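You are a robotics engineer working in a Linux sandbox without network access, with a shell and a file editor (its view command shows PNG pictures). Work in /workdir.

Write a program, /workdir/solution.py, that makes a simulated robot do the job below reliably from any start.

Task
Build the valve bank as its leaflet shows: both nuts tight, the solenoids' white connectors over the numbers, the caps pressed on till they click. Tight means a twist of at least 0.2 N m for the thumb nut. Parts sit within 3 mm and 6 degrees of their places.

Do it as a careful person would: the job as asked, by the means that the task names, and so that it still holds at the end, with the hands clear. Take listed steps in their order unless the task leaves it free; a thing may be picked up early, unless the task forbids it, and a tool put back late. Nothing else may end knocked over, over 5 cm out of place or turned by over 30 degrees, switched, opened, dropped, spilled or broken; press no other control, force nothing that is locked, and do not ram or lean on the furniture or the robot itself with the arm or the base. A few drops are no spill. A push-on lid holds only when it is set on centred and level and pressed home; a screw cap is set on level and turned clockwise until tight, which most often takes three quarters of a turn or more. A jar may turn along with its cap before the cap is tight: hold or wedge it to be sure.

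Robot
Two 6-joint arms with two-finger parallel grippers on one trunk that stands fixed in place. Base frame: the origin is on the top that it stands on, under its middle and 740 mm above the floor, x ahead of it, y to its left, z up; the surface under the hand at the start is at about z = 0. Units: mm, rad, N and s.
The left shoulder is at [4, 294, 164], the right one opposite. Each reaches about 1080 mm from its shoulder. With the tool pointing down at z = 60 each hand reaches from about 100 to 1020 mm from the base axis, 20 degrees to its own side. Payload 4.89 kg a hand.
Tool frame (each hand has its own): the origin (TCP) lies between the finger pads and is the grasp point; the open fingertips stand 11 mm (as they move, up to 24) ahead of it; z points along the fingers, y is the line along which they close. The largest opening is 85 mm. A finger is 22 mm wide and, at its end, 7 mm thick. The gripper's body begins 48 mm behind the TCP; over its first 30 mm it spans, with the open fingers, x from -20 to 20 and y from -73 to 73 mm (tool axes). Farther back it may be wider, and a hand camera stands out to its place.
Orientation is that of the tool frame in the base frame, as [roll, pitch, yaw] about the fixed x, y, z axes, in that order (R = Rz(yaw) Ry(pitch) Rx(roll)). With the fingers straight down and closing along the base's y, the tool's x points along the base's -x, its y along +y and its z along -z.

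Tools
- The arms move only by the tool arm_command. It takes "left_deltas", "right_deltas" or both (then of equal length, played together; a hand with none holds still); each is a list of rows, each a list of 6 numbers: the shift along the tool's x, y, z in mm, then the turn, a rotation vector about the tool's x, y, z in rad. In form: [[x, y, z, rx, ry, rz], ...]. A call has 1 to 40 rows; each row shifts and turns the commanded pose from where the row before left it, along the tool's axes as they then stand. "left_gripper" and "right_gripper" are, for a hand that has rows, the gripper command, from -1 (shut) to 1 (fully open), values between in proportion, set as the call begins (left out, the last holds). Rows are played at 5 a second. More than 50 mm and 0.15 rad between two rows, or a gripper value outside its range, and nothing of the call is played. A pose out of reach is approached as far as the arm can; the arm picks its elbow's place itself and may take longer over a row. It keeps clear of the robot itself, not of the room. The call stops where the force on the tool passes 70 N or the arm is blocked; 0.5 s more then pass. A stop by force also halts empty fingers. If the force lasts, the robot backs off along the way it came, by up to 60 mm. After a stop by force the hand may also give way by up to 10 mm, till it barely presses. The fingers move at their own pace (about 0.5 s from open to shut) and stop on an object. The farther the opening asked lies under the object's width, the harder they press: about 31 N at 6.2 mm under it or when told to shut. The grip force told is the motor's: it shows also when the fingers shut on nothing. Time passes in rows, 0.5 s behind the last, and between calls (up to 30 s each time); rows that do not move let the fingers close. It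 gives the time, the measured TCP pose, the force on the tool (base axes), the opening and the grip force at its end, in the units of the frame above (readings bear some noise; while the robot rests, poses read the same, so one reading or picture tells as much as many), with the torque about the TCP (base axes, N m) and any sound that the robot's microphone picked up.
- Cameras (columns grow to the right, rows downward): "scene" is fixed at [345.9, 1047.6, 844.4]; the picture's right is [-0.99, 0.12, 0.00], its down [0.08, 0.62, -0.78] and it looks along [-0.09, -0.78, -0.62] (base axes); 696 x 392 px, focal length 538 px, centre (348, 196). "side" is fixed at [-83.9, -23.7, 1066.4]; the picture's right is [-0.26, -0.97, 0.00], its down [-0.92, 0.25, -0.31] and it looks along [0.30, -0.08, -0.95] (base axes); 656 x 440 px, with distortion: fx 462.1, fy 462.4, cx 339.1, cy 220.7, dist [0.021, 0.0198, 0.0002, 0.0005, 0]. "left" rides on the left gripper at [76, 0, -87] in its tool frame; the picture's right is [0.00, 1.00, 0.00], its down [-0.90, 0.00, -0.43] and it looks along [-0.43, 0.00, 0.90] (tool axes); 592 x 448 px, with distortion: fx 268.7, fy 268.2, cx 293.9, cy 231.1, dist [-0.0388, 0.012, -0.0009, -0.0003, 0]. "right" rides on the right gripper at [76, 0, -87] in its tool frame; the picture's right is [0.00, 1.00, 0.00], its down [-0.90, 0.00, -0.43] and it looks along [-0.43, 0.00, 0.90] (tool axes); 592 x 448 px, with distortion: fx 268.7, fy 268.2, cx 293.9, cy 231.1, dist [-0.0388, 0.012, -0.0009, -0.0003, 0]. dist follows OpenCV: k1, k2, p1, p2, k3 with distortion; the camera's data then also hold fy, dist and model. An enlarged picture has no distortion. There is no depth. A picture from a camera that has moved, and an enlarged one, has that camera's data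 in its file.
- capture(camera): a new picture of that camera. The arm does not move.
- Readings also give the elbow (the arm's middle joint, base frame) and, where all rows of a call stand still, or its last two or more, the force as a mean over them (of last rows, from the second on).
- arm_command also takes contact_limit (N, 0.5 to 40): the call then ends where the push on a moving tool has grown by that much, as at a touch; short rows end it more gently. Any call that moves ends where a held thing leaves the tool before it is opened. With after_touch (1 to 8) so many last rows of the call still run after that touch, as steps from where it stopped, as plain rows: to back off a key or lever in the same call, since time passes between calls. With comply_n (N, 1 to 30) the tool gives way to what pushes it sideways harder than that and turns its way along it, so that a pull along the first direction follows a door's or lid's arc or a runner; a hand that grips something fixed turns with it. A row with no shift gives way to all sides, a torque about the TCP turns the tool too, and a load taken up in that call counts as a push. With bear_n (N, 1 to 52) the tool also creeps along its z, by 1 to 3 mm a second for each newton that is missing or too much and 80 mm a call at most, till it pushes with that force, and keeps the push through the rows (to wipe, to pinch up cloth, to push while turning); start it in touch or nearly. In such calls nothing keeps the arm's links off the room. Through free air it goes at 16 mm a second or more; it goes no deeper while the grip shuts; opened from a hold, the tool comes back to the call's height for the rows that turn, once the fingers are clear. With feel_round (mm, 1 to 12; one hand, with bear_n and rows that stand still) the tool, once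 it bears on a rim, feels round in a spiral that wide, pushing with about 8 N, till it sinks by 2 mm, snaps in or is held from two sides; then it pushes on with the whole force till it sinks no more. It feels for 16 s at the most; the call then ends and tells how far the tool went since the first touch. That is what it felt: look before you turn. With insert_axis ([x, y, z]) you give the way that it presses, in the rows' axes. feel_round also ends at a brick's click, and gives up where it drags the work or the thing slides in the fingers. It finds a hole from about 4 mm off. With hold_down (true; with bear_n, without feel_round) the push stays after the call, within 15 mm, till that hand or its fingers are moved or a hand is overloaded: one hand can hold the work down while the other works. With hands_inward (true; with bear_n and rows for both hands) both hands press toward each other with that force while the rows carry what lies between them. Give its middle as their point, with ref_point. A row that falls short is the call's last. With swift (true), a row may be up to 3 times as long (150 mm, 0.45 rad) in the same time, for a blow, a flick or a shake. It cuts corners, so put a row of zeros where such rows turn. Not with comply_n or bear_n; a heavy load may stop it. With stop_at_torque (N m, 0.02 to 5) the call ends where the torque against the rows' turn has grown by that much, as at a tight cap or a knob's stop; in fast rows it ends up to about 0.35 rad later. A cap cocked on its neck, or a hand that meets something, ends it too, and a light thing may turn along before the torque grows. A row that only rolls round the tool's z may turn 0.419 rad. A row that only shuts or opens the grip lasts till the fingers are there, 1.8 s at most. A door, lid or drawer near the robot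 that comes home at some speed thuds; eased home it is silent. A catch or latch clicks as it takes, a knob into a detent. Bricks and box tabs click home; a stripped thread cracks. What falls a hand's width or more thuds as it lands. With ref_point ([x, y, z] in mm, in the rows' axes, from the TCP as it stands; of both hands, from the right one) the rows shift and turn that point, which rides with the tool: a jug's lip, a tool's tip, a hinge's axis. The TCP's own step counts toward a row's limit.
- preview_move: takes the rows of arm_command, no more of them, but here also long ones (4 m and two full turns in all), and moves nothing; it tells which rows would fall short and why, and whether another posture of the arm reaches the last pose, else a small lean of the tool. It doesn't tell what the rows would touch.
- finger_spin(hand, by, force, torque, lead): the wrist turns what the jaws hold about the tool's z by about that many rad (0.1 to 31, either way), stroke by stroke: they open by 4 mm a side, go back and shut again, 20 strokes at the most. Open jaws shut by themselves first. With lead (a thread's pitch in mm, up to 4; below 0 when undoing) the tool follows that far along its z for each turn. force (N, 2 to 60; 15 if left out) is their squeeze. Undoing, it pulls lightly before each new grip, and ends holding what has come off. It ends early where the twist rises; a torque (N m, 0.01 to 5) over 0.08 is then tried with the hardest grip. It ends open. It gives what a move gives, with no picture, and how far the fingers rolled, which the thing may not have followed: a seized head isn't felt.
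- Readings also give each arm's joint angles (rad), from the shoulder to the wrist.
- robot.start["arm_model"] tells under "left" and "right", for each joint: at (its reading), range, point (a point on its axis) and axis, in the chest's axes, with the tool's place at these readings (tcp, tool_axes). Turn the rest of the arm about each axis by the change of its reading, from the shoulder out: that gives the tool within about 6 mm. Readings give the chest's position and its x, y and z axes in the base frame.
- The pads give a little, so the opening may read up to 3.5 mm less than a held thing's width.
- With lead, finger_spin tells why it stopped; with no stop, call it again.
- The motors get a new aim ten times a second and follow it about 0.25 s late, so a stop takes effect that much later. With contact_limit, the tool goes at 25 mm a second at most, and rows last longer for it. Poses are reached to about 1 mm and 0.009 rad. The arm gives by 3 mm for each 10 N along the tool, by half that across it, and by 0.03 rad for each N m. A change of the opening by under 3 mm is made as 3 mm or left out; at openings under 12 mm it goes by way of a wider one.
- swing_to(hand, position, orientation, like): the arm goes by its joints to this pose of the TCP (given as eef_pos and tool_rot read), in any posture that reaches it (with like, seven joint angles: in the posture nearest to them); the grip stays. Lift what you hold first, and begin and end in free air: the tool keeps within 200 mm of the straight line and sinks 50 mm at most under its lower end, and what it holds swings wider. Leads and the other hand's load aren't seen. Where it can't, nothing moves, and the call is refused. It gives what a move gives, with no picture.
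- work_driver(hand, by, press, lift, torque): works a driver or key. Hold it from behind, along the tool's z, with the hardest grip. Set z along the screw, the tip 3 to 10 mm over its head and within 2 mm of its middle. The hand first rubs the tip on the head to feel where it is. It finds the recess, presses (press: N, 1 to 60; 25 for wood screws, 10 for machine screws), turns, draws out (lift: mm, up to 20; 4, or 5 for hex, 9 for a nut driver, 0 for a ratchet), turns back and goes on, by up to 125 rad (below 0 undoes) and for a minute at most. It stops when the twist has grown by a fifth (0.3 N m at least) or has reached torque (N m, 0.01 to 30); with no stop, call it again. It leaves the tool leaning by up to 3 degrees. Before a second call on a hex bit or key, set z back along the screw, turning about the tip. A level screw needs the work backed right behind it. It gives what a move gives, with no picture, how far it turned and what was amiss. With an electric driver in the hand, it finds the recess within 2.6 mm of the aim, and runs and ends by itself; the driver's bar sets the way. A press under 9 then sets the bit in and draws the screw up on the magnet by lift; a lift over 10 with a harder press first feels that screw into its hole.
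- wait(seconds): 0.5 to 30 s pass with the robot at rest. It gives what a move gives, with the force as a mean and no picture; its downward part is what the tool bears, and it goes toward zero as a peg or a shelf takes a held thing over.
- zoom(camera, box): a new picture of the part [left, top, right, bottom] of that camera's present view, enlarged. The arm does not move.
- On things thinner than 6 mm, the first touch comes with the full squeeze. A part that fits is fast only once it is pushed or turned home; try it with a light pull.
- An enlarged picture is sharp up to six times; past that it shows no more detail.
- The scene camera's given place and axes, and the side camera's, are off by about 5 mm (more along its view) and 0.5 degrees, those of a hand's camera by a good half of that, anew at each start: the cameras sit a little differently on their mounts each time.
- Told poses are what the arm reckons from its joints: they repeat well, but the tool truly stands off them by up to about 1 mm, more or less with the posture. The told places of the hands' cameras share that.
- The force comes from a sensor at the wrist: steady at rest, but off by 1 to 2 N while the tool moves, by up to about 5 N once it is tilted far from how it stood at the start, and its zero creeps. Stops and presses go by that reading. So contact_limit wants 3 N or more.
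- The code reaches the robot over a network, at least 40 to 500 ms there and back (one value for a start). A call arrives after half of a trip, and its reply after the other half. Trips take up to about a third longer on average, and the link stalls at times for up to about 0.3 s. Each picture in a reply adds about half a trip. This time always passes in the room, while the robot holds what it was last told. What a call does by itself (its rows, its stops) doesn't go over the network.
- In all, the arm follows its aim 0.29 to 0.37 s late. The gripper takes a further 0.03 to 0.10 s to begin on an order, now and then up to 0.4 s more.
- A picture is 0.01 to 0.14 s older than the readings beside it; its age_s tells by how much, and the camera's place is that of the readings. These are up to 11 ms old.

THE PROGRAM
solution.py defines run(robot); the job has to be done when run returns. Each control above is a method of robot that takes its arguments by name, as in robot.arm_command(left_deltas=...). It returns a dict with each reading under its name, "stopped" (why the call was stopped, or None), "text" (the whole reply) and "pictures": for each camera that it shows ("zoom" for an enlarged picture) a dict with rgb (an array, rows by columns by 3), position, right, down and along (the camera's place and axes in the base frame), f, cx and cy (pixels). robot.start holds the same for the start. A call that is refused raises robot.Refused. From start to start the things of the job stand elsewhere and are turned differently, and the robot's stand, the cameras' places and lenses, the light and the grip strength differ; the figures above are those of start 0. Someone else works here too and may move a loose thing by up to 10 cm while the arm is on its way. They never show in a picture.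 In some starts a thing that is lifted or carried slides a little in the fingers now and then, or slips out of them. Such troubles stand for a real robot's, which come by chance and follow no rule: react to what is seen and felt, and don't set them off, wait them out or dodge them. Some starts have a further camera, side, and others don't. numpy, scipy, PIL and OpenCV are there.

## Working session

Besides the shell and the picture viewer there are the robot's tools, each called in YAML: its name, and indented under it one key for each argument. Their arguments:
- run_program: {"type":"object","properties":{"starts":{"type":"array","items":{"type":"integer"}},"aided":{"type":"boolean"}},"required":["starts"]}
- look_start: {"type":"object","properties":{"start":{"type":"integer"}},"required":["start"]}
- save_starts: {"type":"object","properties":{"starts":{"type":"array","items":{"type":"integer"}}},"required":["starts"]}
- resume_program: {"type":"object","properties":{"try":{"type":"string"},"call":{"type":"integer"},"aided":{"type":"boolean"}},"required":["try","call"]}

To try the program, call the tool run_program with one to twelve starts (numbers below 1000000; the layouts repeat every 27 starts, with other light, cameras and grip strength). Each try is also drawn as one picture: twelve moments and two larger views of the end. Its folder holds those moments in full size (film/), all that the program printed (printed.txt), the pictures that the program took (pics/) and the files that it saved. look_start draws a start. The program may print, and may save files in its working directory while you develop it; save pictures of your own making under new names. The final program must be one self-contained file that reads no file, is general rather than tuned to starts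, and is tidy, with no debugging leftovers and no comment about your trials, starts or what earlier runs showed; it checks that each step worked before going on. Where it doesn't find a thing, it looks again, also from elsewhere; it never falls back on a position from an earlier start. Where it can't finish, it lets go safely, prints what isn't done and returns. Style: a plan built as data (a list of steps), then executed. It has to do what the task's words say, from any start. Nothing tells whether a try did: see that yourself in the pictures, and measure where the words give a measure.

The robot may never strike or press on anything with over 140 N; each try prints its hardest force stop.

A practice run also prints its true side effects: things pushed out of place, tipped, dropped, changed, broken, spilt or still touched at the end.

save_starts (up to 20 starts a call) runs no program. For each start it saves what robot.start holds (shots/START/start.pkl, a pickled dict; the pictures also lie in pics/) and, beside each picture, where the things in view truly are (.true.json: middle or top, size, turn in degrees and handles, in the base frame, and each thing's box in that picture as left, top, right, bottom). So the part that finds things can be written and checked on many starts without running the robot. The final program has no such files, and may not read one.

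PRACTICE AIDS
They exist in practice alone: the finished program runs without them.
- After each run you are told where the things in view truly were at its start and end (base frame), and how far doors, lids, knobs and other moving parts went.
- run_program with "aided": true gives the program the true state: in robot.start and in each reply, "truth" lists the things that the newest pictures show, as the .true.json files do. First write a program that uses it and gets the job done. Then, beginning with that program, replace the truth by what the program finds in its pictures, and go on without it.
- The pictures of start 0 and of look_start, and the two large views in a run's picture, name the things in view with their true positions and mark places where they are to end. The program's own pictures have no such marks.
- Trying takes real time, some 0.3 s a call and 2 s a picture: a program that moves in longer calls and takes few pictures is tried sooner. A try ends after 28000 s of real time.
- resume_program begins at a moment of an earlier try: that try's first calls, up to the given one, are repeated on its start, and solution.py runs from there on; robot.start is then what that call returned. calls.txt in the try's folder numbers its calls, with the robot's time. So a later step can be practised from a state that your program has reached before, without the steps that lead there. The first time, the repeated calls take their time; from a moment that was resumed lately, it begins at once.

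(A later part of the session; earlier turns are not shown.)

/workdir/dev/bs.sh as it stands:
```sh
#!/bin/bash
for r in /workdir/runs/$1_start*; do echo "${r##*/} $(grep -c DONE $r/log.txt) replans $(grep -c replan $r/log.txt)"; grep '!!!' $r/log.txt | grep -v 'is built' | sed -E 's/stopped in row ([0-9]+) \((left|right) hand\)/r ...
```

run_program:
  starts: [137,145,149,150,151,152,154,155,156,157,158,159]
  aided: false

```text
start 137: the program ran to its end; ended at 908 s after 587 calls; force stops 0; side effects: none; picture: runs/037_start137/film.png
truly, at the start (base frame, mm): valve cartridge middle [61.0, 153.0, 39.0], turned -86.0 degrees; valve cartridge middle [405.0, 198.0, 39.0], turned 59.0 degrees; valve cartridge middle [366.0, 76.0, 11.0], turned 134.0 degrees; clamp bar middle [223.0, 337.0, 18.0], turned -82.0 degrees; red solenoid middle [123.0, -92.0, 16.0], turned -27.0 degrees; black solenoid middle [271.0, -392.0, 16.0], turned -27.0 degrees; green solenoid middle [277.0, -182.0, 16.0], turned -135.0 degrees; thumb nut middle [196.0, -455.0, 9.0], turned -158.0 degrees; thumb nut middle [406.0, -264.0, 9.0], turned 28.0 degrees; solenoid cap middle [174.0, -219.0, 8.0], turned 15.0 degrees; solenoid cap middle [382.0, -344.0, 8.0], turned -146.0 degrees; solenoid cap middle [62.0, -163.0, 8.0], turned 153.0 degrees; stock carton middle [599.0, 314.0, 45.0], turned -91.0 degrees; valve bank leaflet middle [569.0, -5.0, 133.0], turned -91.0 degrees; stock carton middle [599.0, 494.0, 60.0], turned -90.0 degrees; cartridge rack middle [327.0, 297.0, 10.0], turned -90.0 degrees
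truly, at the end (base frame, mm): valve cartridge middle [254.0, 49.0, 61.0], turned 155.0 degrees; valve cartridge middle [254.0, -3.0, 61.0], turned 104.0 degrees; valve cartridge middle [254.0, -55.0, 61.0], turned 101.0 degrees; clamp bar middle [254.0, -2.0, 54.0], turned -90.0 degrees; red solenoid middle [249.0, 49.0, 74.0], turned -90.0 degrees; black solenoid middle [249.0, -3.0, 74.0], turned -90.0 degrees; green solenoid middle [248.0, -55.0, 74.0], turned -90.0 degrees; thumb nut middle [254.0, -103.0, 67.0], turned -42.0 degrees; thumb nut middle [254.0, 97.0, 67.0], turned 117.0 degrees; solenoid cap middle [254.0, 49.0, 100.0], turned -75.0 degrees; solenoid cap middle [254.0, -3.0, 100.0], turned -147.0 degrees; solenoid cap middle [254.0, -55.0, 99.0], turned 152.0 degrees
The valve bank is built.

start 145: the program ran to its end; ended at 957 s after 646 calls; force stops 0; side effects: none; picture: runs/037_start145/film.png
truly, at the start (base frame, mm): valve cartridge middle [397.0, 261.0, 39.0], turned 147.0 degrees; valve cartridge middle [362.0, 177.0, 39.0], turned 173.0 degrees; valve cartridge middle [63.0, 291.0, 39.0], turned 53.0 degrees; clamp bar middle [241.0, 271.0, 18.0], turned -96.0 degrees; red solenoid middle [361.0, -121.0, 16.0], turned -130.0 degrees; black solenoid middle [119.0, -70.0, 16.0], turned -170.0 degrees; green solenoid middle [241.0, -430.0, 16.0], turned -54.0 degrees; thumb nut middle [288.0, -342.0, 9.0], turned -77.0 degrees; thumb nut middle [350.0, -272.0, 9.0], turned -91.0 degrees; solenoid cap middle [120.0, -7.0, 8.0], turned -131.0 degrees; solenoid cap middle [216.0, -192.0, 8.0], turned 139.0 degrees; stock carton middle [599.0, -320.0, 50.0], turned -90.0 degrees; cartridge rack middle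 [327.0, 297.0, 10.0], turned -90.0 degrees; valve bank leaflet middle [528.0, -3.0, 133.0], turned -90.0 degrees; bar rest middle [241.0, 271.0, 7.0], turned -96.0 degrees; stock carton middle [599.0, -500.0, 65.0], turned -90.0 degrees
truly, at the end (base frame, mm): valve cartridge middle [254.0, -3.0, 61.0], turned -169.0 degrees; valve cartridge middle [254.0, 49.0, 61.0], turned 96.0 degrees; valve cartridge middle [254.0, -55.0, 61.0], turned 40.0 degrees; clamp bar middle [253.0, -3.0, 54.0], turned -90.0 degrees; red solenoid middle [248.0, 48.0, 74.0], turned -90.0 degrees; black solenoid middle [248.0, -4.0, 74.0], turned -90.0 degrees; green solenoid middle [247.0, -55.0, 74.0], turned -90.0 degrees; thumb nut middle [254.0, -103.0, 67.0], turned 62.0 degrees; thumb nut middle [254.0, 97.0, 67.0], turned -46.0 degrees; solenoid cap middle [254.0, -3.0, 99.0], turned -176.0 degrees; solenoid cap middle [254.0, 49.0, 100.0], turned 50.0 degrees; solenoid cap middle [254.0, -55.0, 99.0], turned 124.0 degrees
The valve bank is built.

start 149: the program ran to its end; ended at 961 s after 586 calls; force stops 0; side effects: none; picture: runs/037_start149/film.png
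truly, at the start (base frame, mm): valve cartridge middle [344.0, 143.0, 39.0], turned -88.0 degrees; valve cartridge middle [254.0, 160.0, 39.0], turned -4.0 degrees; valve cartridge middle [91.0, 282.0, 39.0], turned -36.0 degrees; clamp bar middle [169.0, 260.0, 18.0], turned -80.0 degrees; red solenoid middle [188.0, -328.0, 16.0], turned 112.0 degrees; black solenoid middle [47.0, 83.0, 16.0], turned 94.0 degrees; green solenoid middle [253.0, -185.0, 16.0], turned 144.0 degrees; thumb nut middle [4.0, -112.0, 9.0], turned 178.0 degrees; thumb nut middle [214.0, -389.0, 9.0], turned -29.0 degrees; solenoid cap middle [310.0, -409.0, 8.0], turned -109.0 degrees; solenoid cap middle [292.0, 35.0, 8.0], turned -169.0 degrees; solenoid cap middle [341.0, -220.0, 8.0], turned -124.0 degrees; stock carton middle [549.0, -320.0, 50.0], turned -90.0 degrees; stock carton middle [549.0, -500.0, 65.0], turned -90.0 degrees; valve bank leaflet middle [478.0, -3.0, 133.0], turned -90.0 degrees; stock carton middle [549.0, 314.0, 45.0], turned -91.0 degrees
truly, at the end (base frame, mm): valve cartridge middle [204.0, -3.0, 61.0], turned -73.0 degrees; valve cartridge middle [204.0, 49.0, 61.0], turned -125.0 degrees; valve cartridge middle [204.0, -55.0, 61.0], turned -21.0 degrees; clamp bar middle [204.0, -2.0, 54.0], turned -90.0 degrees; red solenoid middle [198.0, 48.0, 74.0], turned -90.0 degrees; black solenoid middle [198.0, -3.0, 74.0], turned -90.0 degrees; green solenoid middle [198.0, -55.0, 74.0], turned -90.0 degrees; thumb nut middle [204.0, -103.0, 67.0], turned 166.0 degrees; thumb nut middle [204.0, 97.0, 67.0], turned 132.0 degrees; solenoid cap middle [204.0, -55.0, 99.0], turned -109.0 degrees; solenoid cap middle [204.0, 49.0, 99.0], turned 130.0 degrees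; solenoid cap middle [204.0, -3.0, 99.0], turned -94.0 degrees
The valve bank is built.

start 150: the program ran to its end; ended at 1018 s after 553 calls; force stops 0; side effects: none; picture: runs/037_start150/film.png
truly, at the start (base frame, mm): valve cartridge middle [106.0, 236.0, 39.0], turned 78.0 degrees; valve cartridge middle [354.0, 168.0, 39.0], turned 100.0 degrees; valve cartridge middle [128.0, 56.0, 39.0], turned -20.0 degrees; clamp bar middle [227.0, 325.0, 18.0], turned -89.0 degrees; red solenoid middle [74.0, -168.0, 16.0], turned -75.0 degrees; black solenoid middle [85.0, -14.0, 16.0], turned -2.0 degrees; green solenoid middle [369.0, -71.0, 16.0], turned 178.0 degrees; thumb nut middle [189.0, -356.0, 9.0], turned -36.0 degrees; thumb nut middle [343.0, -175.0, 9.0], turned -81.0 degrees; solenoid cap middle [290.0, -403.0, 8.0], turned -87.0 degrees; solenoid cap middle [154.0, -174.0, 8.0], turned -9.0 degrees; solenoid cap middle [273.0, -294.0, 8.0], turned -151.0 degrees; stock carton middle [599.0, 314.0, 45.0], turned -91.0 degrees; valve bank leaflet middle [523.0, -3.0, 133.0], turned -92.0 degrees; stock carton middle [599.0, -320.0, 50.0], turned -90.0 degrees; stock carton middle [599.0, 494.0, 60.0], turned -90.0 degrees
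truly, at the end (base frame, mm): valve cartridge middle [254.0, 49.0, 61.0], turned -40.0 degrees; valve cartridge middle [254.0, -3.0, 61.0], turned 130.0 degrees; valve cartridge middle [254.0, -55.0, 61.0], turned -2.0 degrees; clamp bar middle [254.0, -3.0, 54.0], turned -90.0 degrees; red solenoid middle [247.0, 48.0, 74.0], turned -90.0 degrees; black solenoid middle [248.0, -4.0, 74.0], turned -89.0 degrees; green solenoid middle [248.0, -56.0, 74.0], turned -90.0 degrees; thumb nut middle [254.0, -103.0, 67.0], turned 127.0 degrees; thumb nut middle [254.0, 97.0, 67.0], turned -35.0 degrees; solenoid cap middle [254.0, -56.0, 100.0], turned -87.0 degrees; solenoid cap middle [254.0, -4.0, 100.0], turned -10.0 degrees; solenoid cap middle [254.0, 49.0, 99.0], turned 44.0 degrees
The valve bank is built.

start 151: the program ran to its end; ended at 870 s after 612 calls; force stops 0; side effects: none; picture: runs/037_start151/film.png
truly, at the start (base frame, mm): valve cartridge middle [334.0, -40.0, 39.0], turned 32.0 degrees; valve cartridge middle [93.0, 154.0, 39.0], turned 80.0 degrees; valve cartridge middle [434.0, 184.0, 39.0], turned -109.0 degrees; clamp bar middle [236.0, 196.0, 18.0], turned -90.0 degrees; red solenoid middle [246.0, -592.0, 16.0], turned 2.0 degrees; black solenoid middle [367.0, -368.0, 16.0], turned -43.0 degrees; green solenoid middle [196.0, -374.0, 16.0], turned -44.0 degrees; thumb nut middle [303.0, -318.0, 9.0], turned -14.0 degrees; thumb nut middle [241.0, -435.0, 9.0], turned 64.0 degrees; solenoid cap middle [326.0, 63.0, 8.0], turned -84.0 degrees; solenoid cap middle [360.0, -477.0, 8.0], turned 51.0 degrees; solenoid cap middle [352.0, -139.0, 8.0], turned 47.0 degrees; stock carton middle [599.0, 214.0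, 45.0], turned -91.0 degrees; valve bank leaflet middle [531.0, -105.0, 133.0], turned -92.0 degrees; stock carton middle [599.0, -600.0, 65.0], turned -90.0 degrees; stock carton middle [599.0, -420.0, 50.0], turned -89.0 degrees
truly, at the end (base frame, mm): valve cartridge middle [254.0, -103.0, 61.0], turned 65.0 degrees; valve cartridge middle [254.0, -51.0, 61.0], turned 122.0 degrees; valve cartridge middle [254.0, -155.0, 61.0], turned -34.0 degrees; clamp bar middle [254.0, -102.0, 54.0], turned -90.0 degrees; red solenoid middle [248.0, -52.0, 74.0], turned -90.0 degrees; black solenoid middle [248.0, -103.0, 74.0], turned -90.0 degrees; green solenoid middle [248.0, -155.0, 74.0], turned -90.0 degrees; thumb nut middle [254.0, -3.0, 67.0], turned 30.0 degrees; thumb nut middle [254.0, -203.0, 67.0], turned 166.0 degrees; solenoid cap middle [254.0, -103.0, 99.0], turned -70.0 degrees; solenoid cap middle [254.0, -155.0, 99.0], turned 52.0 degrees; solenoid cap middle [254.0, -51.0, 99.0], turned 107.0 degrees
The valve bank is built.

start 152: the program ran to its end; ended at 1004 s after 633 calls; force stops 0; side effects: none; picture: runs/037_start152/film.png
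truly, at the start (base frame, mm): valve cartridge middle [405.0, 148.0, 39.0], turned 94.0 degrees; valve cartridge middle [162.0, -63.0, 39.0], turned -140.0 degrees; valve cartridge middle [311.0, -94.0, 39.0], turned 126.0 degrees; clamp bar middle [247.0, 228.0, 18.0], turned -82.0 degrees; red solenoid middle [331.0, -299.0, 16.0], turned -79.0 degrees; black solenoid middle [190.0, -493.0, 16.0], turned 62.0 degrees; green solenoid middle [71.0, -88.0, 16.0], turned -162.0 degrees; thumb nut middle [250.0, -454.0, 9.0], turned 60.0 degrees; thumb nut middle [337.0, -571.0, 9.0], turned -85.0 degrees; solenoid cap middle [380.0, -179.0, 8.0], turned -18.0 degrees; solenoid cap middle [179.0, -266.0, 8.0], turned -119.0 degrees; solenoid cap middle [81.0, -282.0, 8.0], turned -131.0 degrees; stock carton middle [599.0, 214.0, 45.0], turned -91.0 degrees; stock carton middle [599.0, 394.0, 60.0], turned -90.0 degrees; cartridge rack middle [353.0, 212.0, 10.0], turned -78.0 degrees; stock carton middle [599.0, -600.0, 65.0], turned -90.0 degrees
truly, at the end (base frame, mm): valve cartridge middle [254.0, -155.0, 61.0], turned 140.0 degrees; valve cartridge middle [254.0, -51.0, 61.0], turned 85.0 degrees; valve cartridge middle [254.0, -103.0, 61.0], turned -157.0 degrees; clamp bar middle [254.0, -102.0, 54.0], turned -90.0 degrees; red solenoid middle [248.0, -51.0, 74.0], turned -90.0 degrees; black solenoid middle [248.0, -102.0, 74.0], turned -90.0 degrees; green solenoid middle [248.0, -154.0, 74.0], turned -90.0 degrees; thumb nut middle [254.0, -203.0, 67.0], turned 170.0 degrees; thumb nut middle [254.0, -3.0, 67.0], turned -2.0 degrees; solenoid cap middle [254.0, -51.0, 99.0], turned -49.0 degrees; solenoid cap middle [254.0, -103.0, 100.0], turned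 -104.0 degrees; solenoid cap middle [254.0, -155.0, 100.0], turned -127.0 degrees
The valve bank is built.

start 154: the program ran to its end; ended at 1130 s after 650 calls; force stops 0; side effects: none; picture: runs/037_start154/film.png
truly, at the start (base frame, mm): valve cartridge middle [347.0, 132.0, 39.0], turned 35.0 degrees; valve cartridge middle [138.0, 65.0, 39.0], turned 59.0 degrees; valve cartridge middle [183.0, 156.0, 39.0], turned -61.0 degrees; clamp bar middle [256.0, 277.0, 18.0], turned -89.0 degrees; red solenoid middle [225.0, -536.0, 16.0], turned -74.0 degrees; black solenoid middle [360.0, -59.0, 16.0], turned 79.0 degrees; green solenoid middle [374.0, -462.0, 16.0], turned -22.0 degrees; thumb nut middle [149.0, -278.0, 9.0], turned -76.0 degrees; thumb nut middle [112.0, -141.0, 9.0], turned -161.0 degrees; solenoid cap middle [397.0, 67.0, 8.0], turned 96.0 degrees; solenoid cap middle [194.0, -409.0, 8.0], turned 155.0 degrees; solenoid cap middle [265.0, -395.0, 8.0], turned 169.0 degrees; stock carton middle [599.0, 314.0, 45.0], turned -91.0 degrees; valve bank leaflet middle [528.0, -3.0, 133.0], turned -90.0 degrees; stock carton middle [599.0, -320.0, 50.0], turned -90.0 degrees; stock carton middle [599.0, 494.0, 60.0], turned -90.0 degrees
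truly, at the end (base frame, mm): valve cartridge middle [254.0, 49.0, 61.0], turned 95.0 degrees; valve cartridge middle [254.0, -3.0, 61.0], turned 73.0 degrees; valve cartridge middle [254.0, -55.0, 61.0], turned -46.0 degrees; clamp bar middle [253.0, -4.0, 54.0], turned -90.0 degrees; red solenoid middle [248.0, 49.0, 74.0], turned -90.0 degrees; black solenoid middle [248.0, -3.0, 74.0], turned -90.0 degrees; green solenoid middle [248.0, -55.0, 74.0], turned -90.0 degrees; thumb nut middle [254.0, -103.0, 67.0], turned -44.0 degrees; thumb nut middle [254.0, 97.0, 67.0], turned -31.0 degrees; solenoid cap middle [254.0, 49.0, 100.0], turned -129.0 degrees; solenoid cap middle [254.0, -55.0, 99.0], turned -130.0 degrees; solenoid cap middle [254.0, -4.0, 100.0], turned 12.0 degrees
The valve bank is built.

start 155: the program ran to its end; ended at 836 s after 547 calls; force stops 0; side effects: none; picture: runs/037_start155/film.png
truly, at the start (base frame, mm): valve cartridge middle [98.0, 214.0, 39.0], turned 6.0 degrees; valve cartridge middle [345.0, 67.0, 39.0], turned -161.0 degrees; valve cartridge middle [335.0, -76.0, 39.0], turned 47.0 degrees; clamp bar middle [233.0, 301.0, 18.0], turned -92.0 degrees; red solenoid middle [274.0, -353.0, 16.0], turned 128.0 degrees; black solenoid middle [25.0, -279.0, 16.0], turned 24.0 degrees; green solenoid middle [108.0, -93.0, 16.0], turned 176.0 degrees; thumb nut middle [387.0, -368.0, 9.0], turned 71.0 degrees; thumb nut middle [346.0, -214.0, 9.0], turned -100.0 degrees; solenoid cap middle [296.0, -208.0, 8.0], turned 132.0 degrees; solenoid cap middle [178.0, -217.0, 8.0], turned 142.0 degrees; solenoid cap middle [391.0, -38.0, 8.0], turned -133.0 degrees; valve bank leaflet middle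 [522.0, -6.0, 133.0], turned -88.0 degrees; stock carton middle [599.0, 494.0, 60.0], turned -90.0 degrees; stock carton middle [599.0, 314.0, 45.0], turned -91.0 degrees; stock carton middle [599.0, -320.0, 50.0], turned -90.0 degrees
truly, at the end (base frame, mm): valve cartridge middle [254.0, -3.0, 61.0], turned -130.0 degrees; valve cartridge middle [254.0, -55.0, 61.0], turned 47.0 degrees; clamp bar middle [254.0, -2.0, 54.0], turned -90.0 degrees; red solenoid middle [248.0, 49.0, 74.0], turned -90.0 degrees; black solenoid middle [249.0, -3.0, 74.0], turned -90.0 degrees; green solenoid middle [248.0, -54.0, 74.0], turned -90.0 degrees; thumb nut middle [254.0, 97.0, 67.0], turned 118.0 degrees; thumb nut middle [254.0, -103.0, 67.0], turned 10.0 degrees; solenoid cap middle [254.0, -3.0, 100.0], turned 131.0 degrees; solenoid cap middle [254.0, 49.0, 100.0], turned 143.0 degrees; solenoid cap middle [254.0, -55.0, 100.0], turned -133.0 degrees
The valve bank is built.

start 156: the program ran to its end; ended at 1352 s after 776 calls; force stops 0; side effects: none; picture: runs/037_start156/film.png
truly, at the start (base frame, mm): valve cartridge middle [399.0, 157.0, 39.0], turned 121.0 degrees; valve cartridge middle [248.0, 120.0, 11.0], turned 18.0 degrees; valve cartridge middle [356.0, -8.0, 39.0], turned 44.0 degrees; clamp bar middle [192.0, 231.0, 18.0], turned -118.0 degrees; red solenoid middle [309.0, -476.0, 16.0], turned -174.0 degrees; black solenoid middle [356.0, -83.0, 16.0], turned -117.0 degrees; green solenoid middle [402.0, -460.0, 16.0], turned -7.0 degrees; thumb nut middle [170.0, -500.0, 9.0], turned -66.0 degrees; thumb nut middle [350.0, -215.0, 9.0], turned -3.0 degrees; solenoid cap middle [101.0, -87.0, 8.0],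 turned 51.0 degrees; solenoid cap middle [413.0, -347.0, 8.0], turned 36.0 degrees; solenoid cap middle [228.0, -521.0, 8.0], turned -31.0 degrees; stock carton middle [599.0, -420.0, 50.0], turned -89.0 degrees; valve bank leaflet middle [528.0, -103.0, 133.0], turned -90.0 degrees; stock carton middle [599.0, 214.0, 45.0], turned -91.0 degrees; stock carton middle [599.0, -600.0, 65.0], turned -90.0 degrees
truly, at the end (base frame, mm): valve cartridge middle [254.0, -103.0, 61.0], turned 169.0 degrees; valve cartridge middle [254.0, -155.0, 61.0], turned -106.0 degrees; valve cartridge middle [254.0, -51.0, 61.0], turned -52.0 degrees; clamp bar middle [254.0, -103.0, 54.0], turned 90.0 degrees; red solenoid middle [249.0, -51.0, 74.0], turned -90.0 degrees; black solenoid middle [248.0, -102.0, 74.0], turned -89.0 degrees; green solenoid middle [248.0, -156.0, 74.0], turned -90.0 degrees; thumb nut middle [254.0, -203.0, 67.0], turned -118.0 degrees; thumb nut middle [254.0, -3.0, 67.0], turned 35.0 degrees; solenoid cap middle [254.0, -51.0, 99.0], turned -24.0 degrees; solenoid cap middle [254.0, -103.0, 99.0], turned 79.0 degrees; solenoid cap middle [254.0, -155.0, 99.0], turned 75.0 degrees
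The valve bank is built.

start 157: the program ran to its end; ended at 767 s after 572 calls; force stops 0; side effects: none; picture: runs/037_start157/film.png
truly, at the start (base frame, mm): valve cartridge middle [71.0, 166.0, 39.0], turned -72.0 degrees; valve cartridge middle [407.0, 291.0, 39.0], turned 7.0 degrees; valve cartridge middle [342.0, 118.0, 39.0], turned -42.0 degrees; clamp bar middle [240.0, 219.0, 18.0], turned -90.0 degrees; red solenoid middle [393.0, -272.0, 16.0], turned 3.0 degrees; black solenoid middle [362.0, -162.0, 16.0], turned -86.0 degrees; green solenoid middle [375.0, -370.0, 16.0], turned -111.0 degrees; thumb nut middle [246.0, -430.0, 9.0], turned -100.0 degrees; thumb nut middle [87.0, -297.0, 9.0], turned 7.0 degrees; solenoid cap middle [431.0, -331.0, 8.0], turned 138.0 degrees; solenoid cap middle [370.0, 10.0, 8.0], turned -122.0 degrees; solenoid cap middle [199.0, -262.0, 8.0], turned 129.0 degrees; valve bank leaflet middle [532.0, -58.0, 133.0], turned -90.0 degrees; stock carton middle [599.0, 264.0, 45.0], turned -91.0 degrees; stock carton middle [599.0, -370.0, 50.0], turned -90.0 degrees; stock carton middle [599.0, -550.0, 65.0], turned -90.0 degrees
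truly, at the end (base frame, mm): valve cartridge middle [254.0, -1.0, 61.0], turned 152.0 degrees; valve cartridge middle [254.0, -105.0, 61.0], turned 52.0 degrees; valve cartridge middle [254.0, -53.0, 61.0], turned 6.0 degrees; clamp bar middle [253.0, -53.0, 54.0], turned -90.0 degrees; red solenoid middle [248.0, -1.0, 74.0], turned -90.0 degrees; black solenoid middle [248.0, -53.0, 74.0], turned -90.0 degrees; green solenoid middle [248.0, -105.0, 74.0], turned -90.0 degrees; thumb nut middle [254.0, 47.0, 67.0], turned 18.0 degrees; thumb nut middle [254.0, -153.0, 67.0], turned 154.0 degrees; solenoid cap middle [254.0, -105.0, 100.0], turned 48.0 degrees; solenoid cap middle [254.0, -53.0, 99.0], turned -122.0 degrees; solenoid cap middle [254.0, -1.0, 100.0], turned 128.0 degrees
The valve bank is built.

start 158: the program ran to its end; ended at 812 s after 595 calls; force stops 0; side effects: none; picture: runs/037_start158/film.png
truly, at the start (base frame, mm): valve cartridge middle [427.0, 166.0, 39.0], turned 82.0 degrees; valve cartridge middle [377.0, -3.0, 39.0], turned -108.0 degrees; valve cartridge middle [259.0, 345.0, 39.0], turned -110.0 degrees; clamp bar middle [105.0, 182.0, 18.0], turned -126.0 degrees; red solenoid middle [436.0, -571.0, 16.0], turned -174.0 degrees; black solenoid middle [352.0, -77.0, 16.0], turned -54.0 degrees; green solenoid middle [408.0, -377.0, 16.0], turned -41.0 degrees; thumb nut middle [328.0, -478.0, 9.0], turned 8.0 degrees; thumb nut middle [224.0, -513.0, 9.0], turned 48.0 degrees; solenoid cap middle [434.0, -502.0, 8.0], turned -34.0 degrees; solenoid cap middle [360.0, -241.0, 8.0], turned 31.0 degrees; solenoid cap middle [297.0, -326.0, 8.0], turned 3.0 degrees; valve bank leaflet middle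 [528.0, -103.0, 133.0], turned -90.0 degrees; stock carton middle [599.0, -420.0, 50.0], turned -89.0 degrees; stock carton middle [599.0, -600.0, 65.0], turned -90.0 degrees; cartridge rack middle [327.0, 197.0, 10.0], turned -90.0 degrees
truly, at the end (base frame, mm): valve cartridge middle [254.0, -155.0, 61.0], turned 157.0 degrees; valve cartridge middle [254.0, -103.0, 61.0], turned -63.0 degrees; valve cartridge middle [254.0, -51.0, 61.0], turned 119.0 degrees; clamp bar middle [254.0, -103.0, 54.0], turned -90.0 degrees; red solenoid middle [248.0, -52.0, 74.0], turned -91.0 degrees; black solenoid middle [248.0, -104.0, 74.0], turned -90.0 degrees; green solenoid middle [248.0, -155.0, 74.0], turned -90.0 degrees; thumb nut middle [254.0, -3.0, 67.0], turned 54.0 degrees; thumb nut middle [254.0, -203.0, 67.0], turned -174.0 degrees; solenoid cap middle [254.0, -155.0, 99.0], turned 25.0 degrees; solenoid cap middle [254.0, -51.0, 99.0], turned 121.0 degrees; solenoid cap middle [254.0, -103.0, 99.0], turned 3.0 degrees
The valve bank is built.

start 159: the program ran to its end; ended at 913 s after 594 calls; force stops 0; side effects: none; picture: runs/037_start159/film.png
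truly, at the start (base frame, mm): valve cartridge middle [341.0, 20.0, 39.0], turned -142.0 degrees; valve cartridge middle [297.0, -51.0, 45.0], turned -38.0 degrees; valve cartridge middle [397.0, 1.0, 39.0], turned 155.0 degrees; clamp bar middle [183.0, 171.0, 18.0], turned -87.0 degrees; red solenoid middle [204.0, -402.0, 16.0], turned -20.0 degrees; black solenoid middle [270.0, -377.0, 16.0], turned -48.0 degrees; green solenoid middle [363.0, -90.0, 16.0], turned 124.0 degrees; thumb nut middle [167.0, -489.0, 9.0], turned -91.0 degrees; thumb nut middle [141.0, -145.0, 9.0], turned -77.0 degrees; solenoid cap middle [404.0, -521.0, 8.0], turned -179.0 degrees; solenoid cap middle [97.0, -91.0, 8.0], turned -175.0 degrees; solenoid cap middle [260.0, -489.0, 8.0], turned -103.0 degrees; valve bank leaflet middle [528.0, -103.0, 133.0], turned -90.0 degrees; stock carton middle [599.0, 214.0, 45.0], turned -91.0 degrees; cartridge rack middle [327.0, 197.0, 10.0], turned -90.0 degrees; stock carton middle [599.0, -600.0, 65.0], turned -90.0 degrees
truly, at the end (base frame, mm): valve cartridge middle [254.0, -50.0, 61.0], turned 55.0 degrees; valve cartridge middle [254.0, -155.0, 61.0], turned 41.0 degrees; valve cartridge middle [254.0, -103.0, 61.0], turned -126.0 degrees; clamp bar middle [254.0, -103.0, 54.0], turned -90.0 degrees; red solenoid middle [248.0, -50.0, 74.0], turned -90.0 degrees; black solenoid middle [248.0, -104.0, 74.0], turned -90.0 degrees; green solenoid middle [248.0, -155.0, 74.0], turned -90.0 degrees; thumb nut middle [254.0, -203.0, 67.0], turned -129.0 degrees; thumb nut middle [254.0, -3.0, 67.0], turned -33.0 degrees; solenoid cap middle [254.0, -103.0, 99.0], turned -134.0 degrees; solenoid cap middle [254.0, -50.0, 99.0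], turned 34.0 degrees; solenoid cap middle [254.0, -155.0, 99.0], turned 7.0 degrees
The valve bank is built.
```

```bash
cd /workdir; cp -r src tmp/src_037; dev/bs.sh 037
```

```text
037_start137 14 replans 0
037_start145 14 replans 0
  262 [107] cartridge into bore 2: the cartridge has slid in the fingers
  583 [207] clamp bar over the stems: r7: DROP
 1862 [582] cap onto station 3: r5: DROP
 1923 [602] cap onto station 3: r5: DROP
037_start149 14 replans 0
  447 [160] clamp bar over the stems: the clamp bar has slid in the fingers
 1426 [398] black solenoid onto station 2: the fingers missed the black solenoid
037_start150 14 replans 0
037_start151 14 replans 0
  160 [73] cartridge into bore 1: r5: DROP
  464 [179] clamp bar over the stems: r5: DROP
  530 [201] clamp bar over the stems: the clamp bar has slid in the fingers
 1283 [411] red solenoid onto station 1: the red solenoid has slid in the fingers
037_start152 14 replans 0
  574 [183] thumb nut onto stud 1: the thumb nut has slid in the fingers
  696 [211] thumb nut onto stud 1: the thumb nut has slid in the fingers
037_start154 14 replans 0
 1197 [334] red solenoid onto station 1: the red solenoid is GONE
 1393 [384] red solenoid onto station 1: r7: DROP
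 1911 [526] cap onto station 2: r6: DROP
037_start155 14 replans 0
037_start156 14 replans 0
  505 [156] cartridge into bore 3: r10: DROP
  866 [246] clamp bar over the stems: r5: DROP
 1969 [509] black solenoid onto station 2: the black solenoid does not sit right
 2120 [535] black solenoid onto station 2: the black solenoid does not sit right
 2390 [609] cap onto station 1: the cap has slid in the fingers
037_start157 14 replans 0
037_start158 14 replans 0
037_start159 14 replans 0
 1941 [531] cap onto station 3: the fingers missed the cap
```

View /workdir/runs/037_start156/film.png

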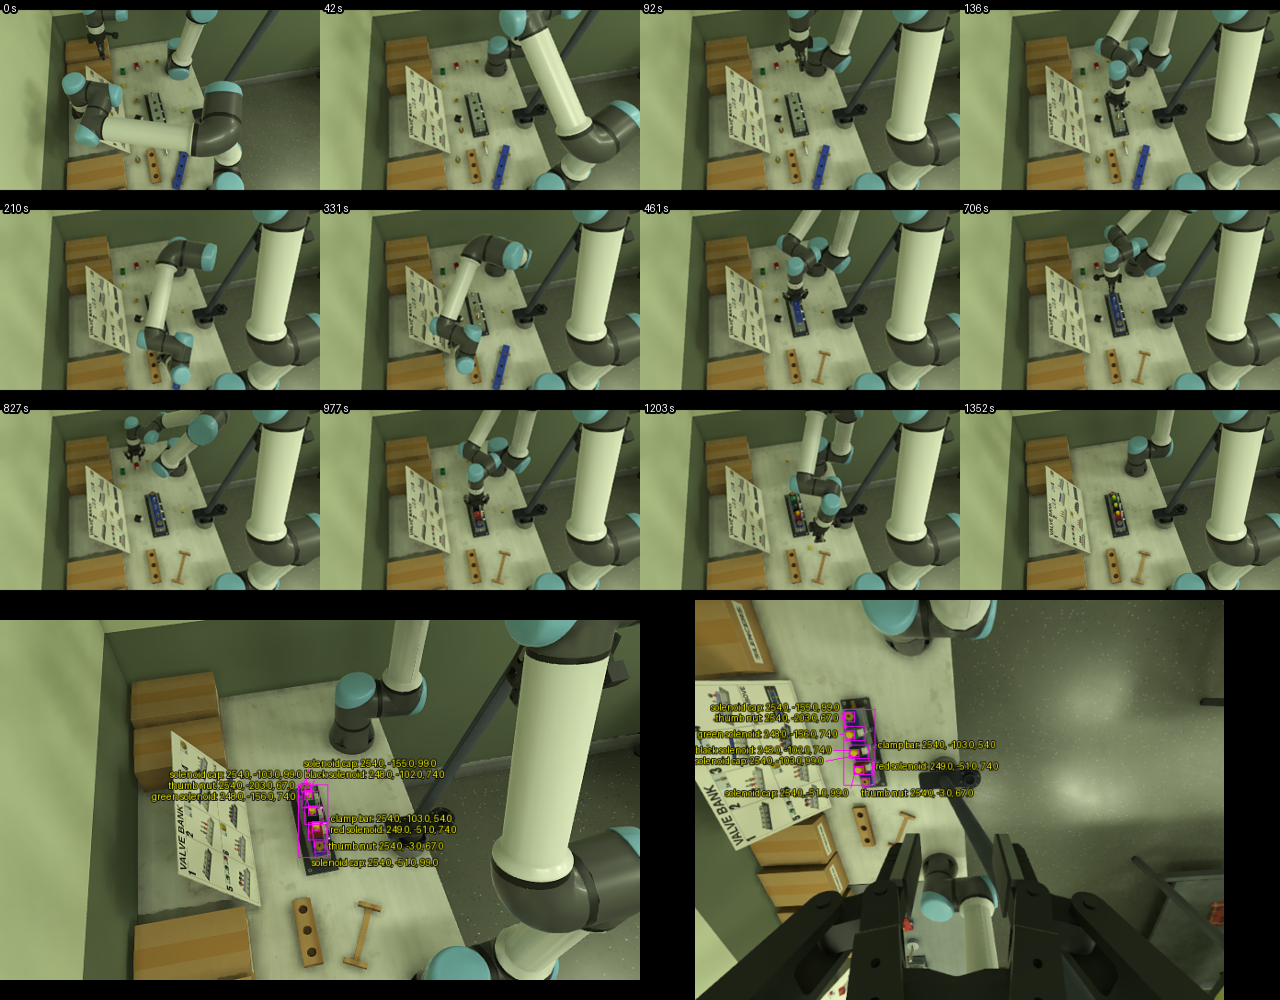

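```bash
cd /workdir; ls src dev; wc -l src/*.py
```

```text
dev:
__pycache__
bs.sh
cam.py
ed.py
env.py
fake.py
final.py
hooks.py
ids.py
kin0.py
lg.sh
lib0.py
lib1.py
mk.sh
mont.py
sh.sh
sv.py
t1.py
truth.py
v.py
world.py

src:
a_base.py
b_shapes.py
c_view.py
d_kin.py
e_room.py
f_arm.py
g_things.py
h_chart.py
i_bench.py
j_grips.py
k_handling.py
l_job.py
    89 src/a_base.py
   135 src/b_shapes.py
   151 src/c_view.py
    89 src/d_kin.py
   148 src/e_room.py
   192 src/f_arm.py
   137 src/g_things.py
   315 src/h_chart.py
   289 src/i_bench.py
   172 src/j_grips.py
   162 src/k_handling.py
   256 src/l_job.py
  2135 total
```

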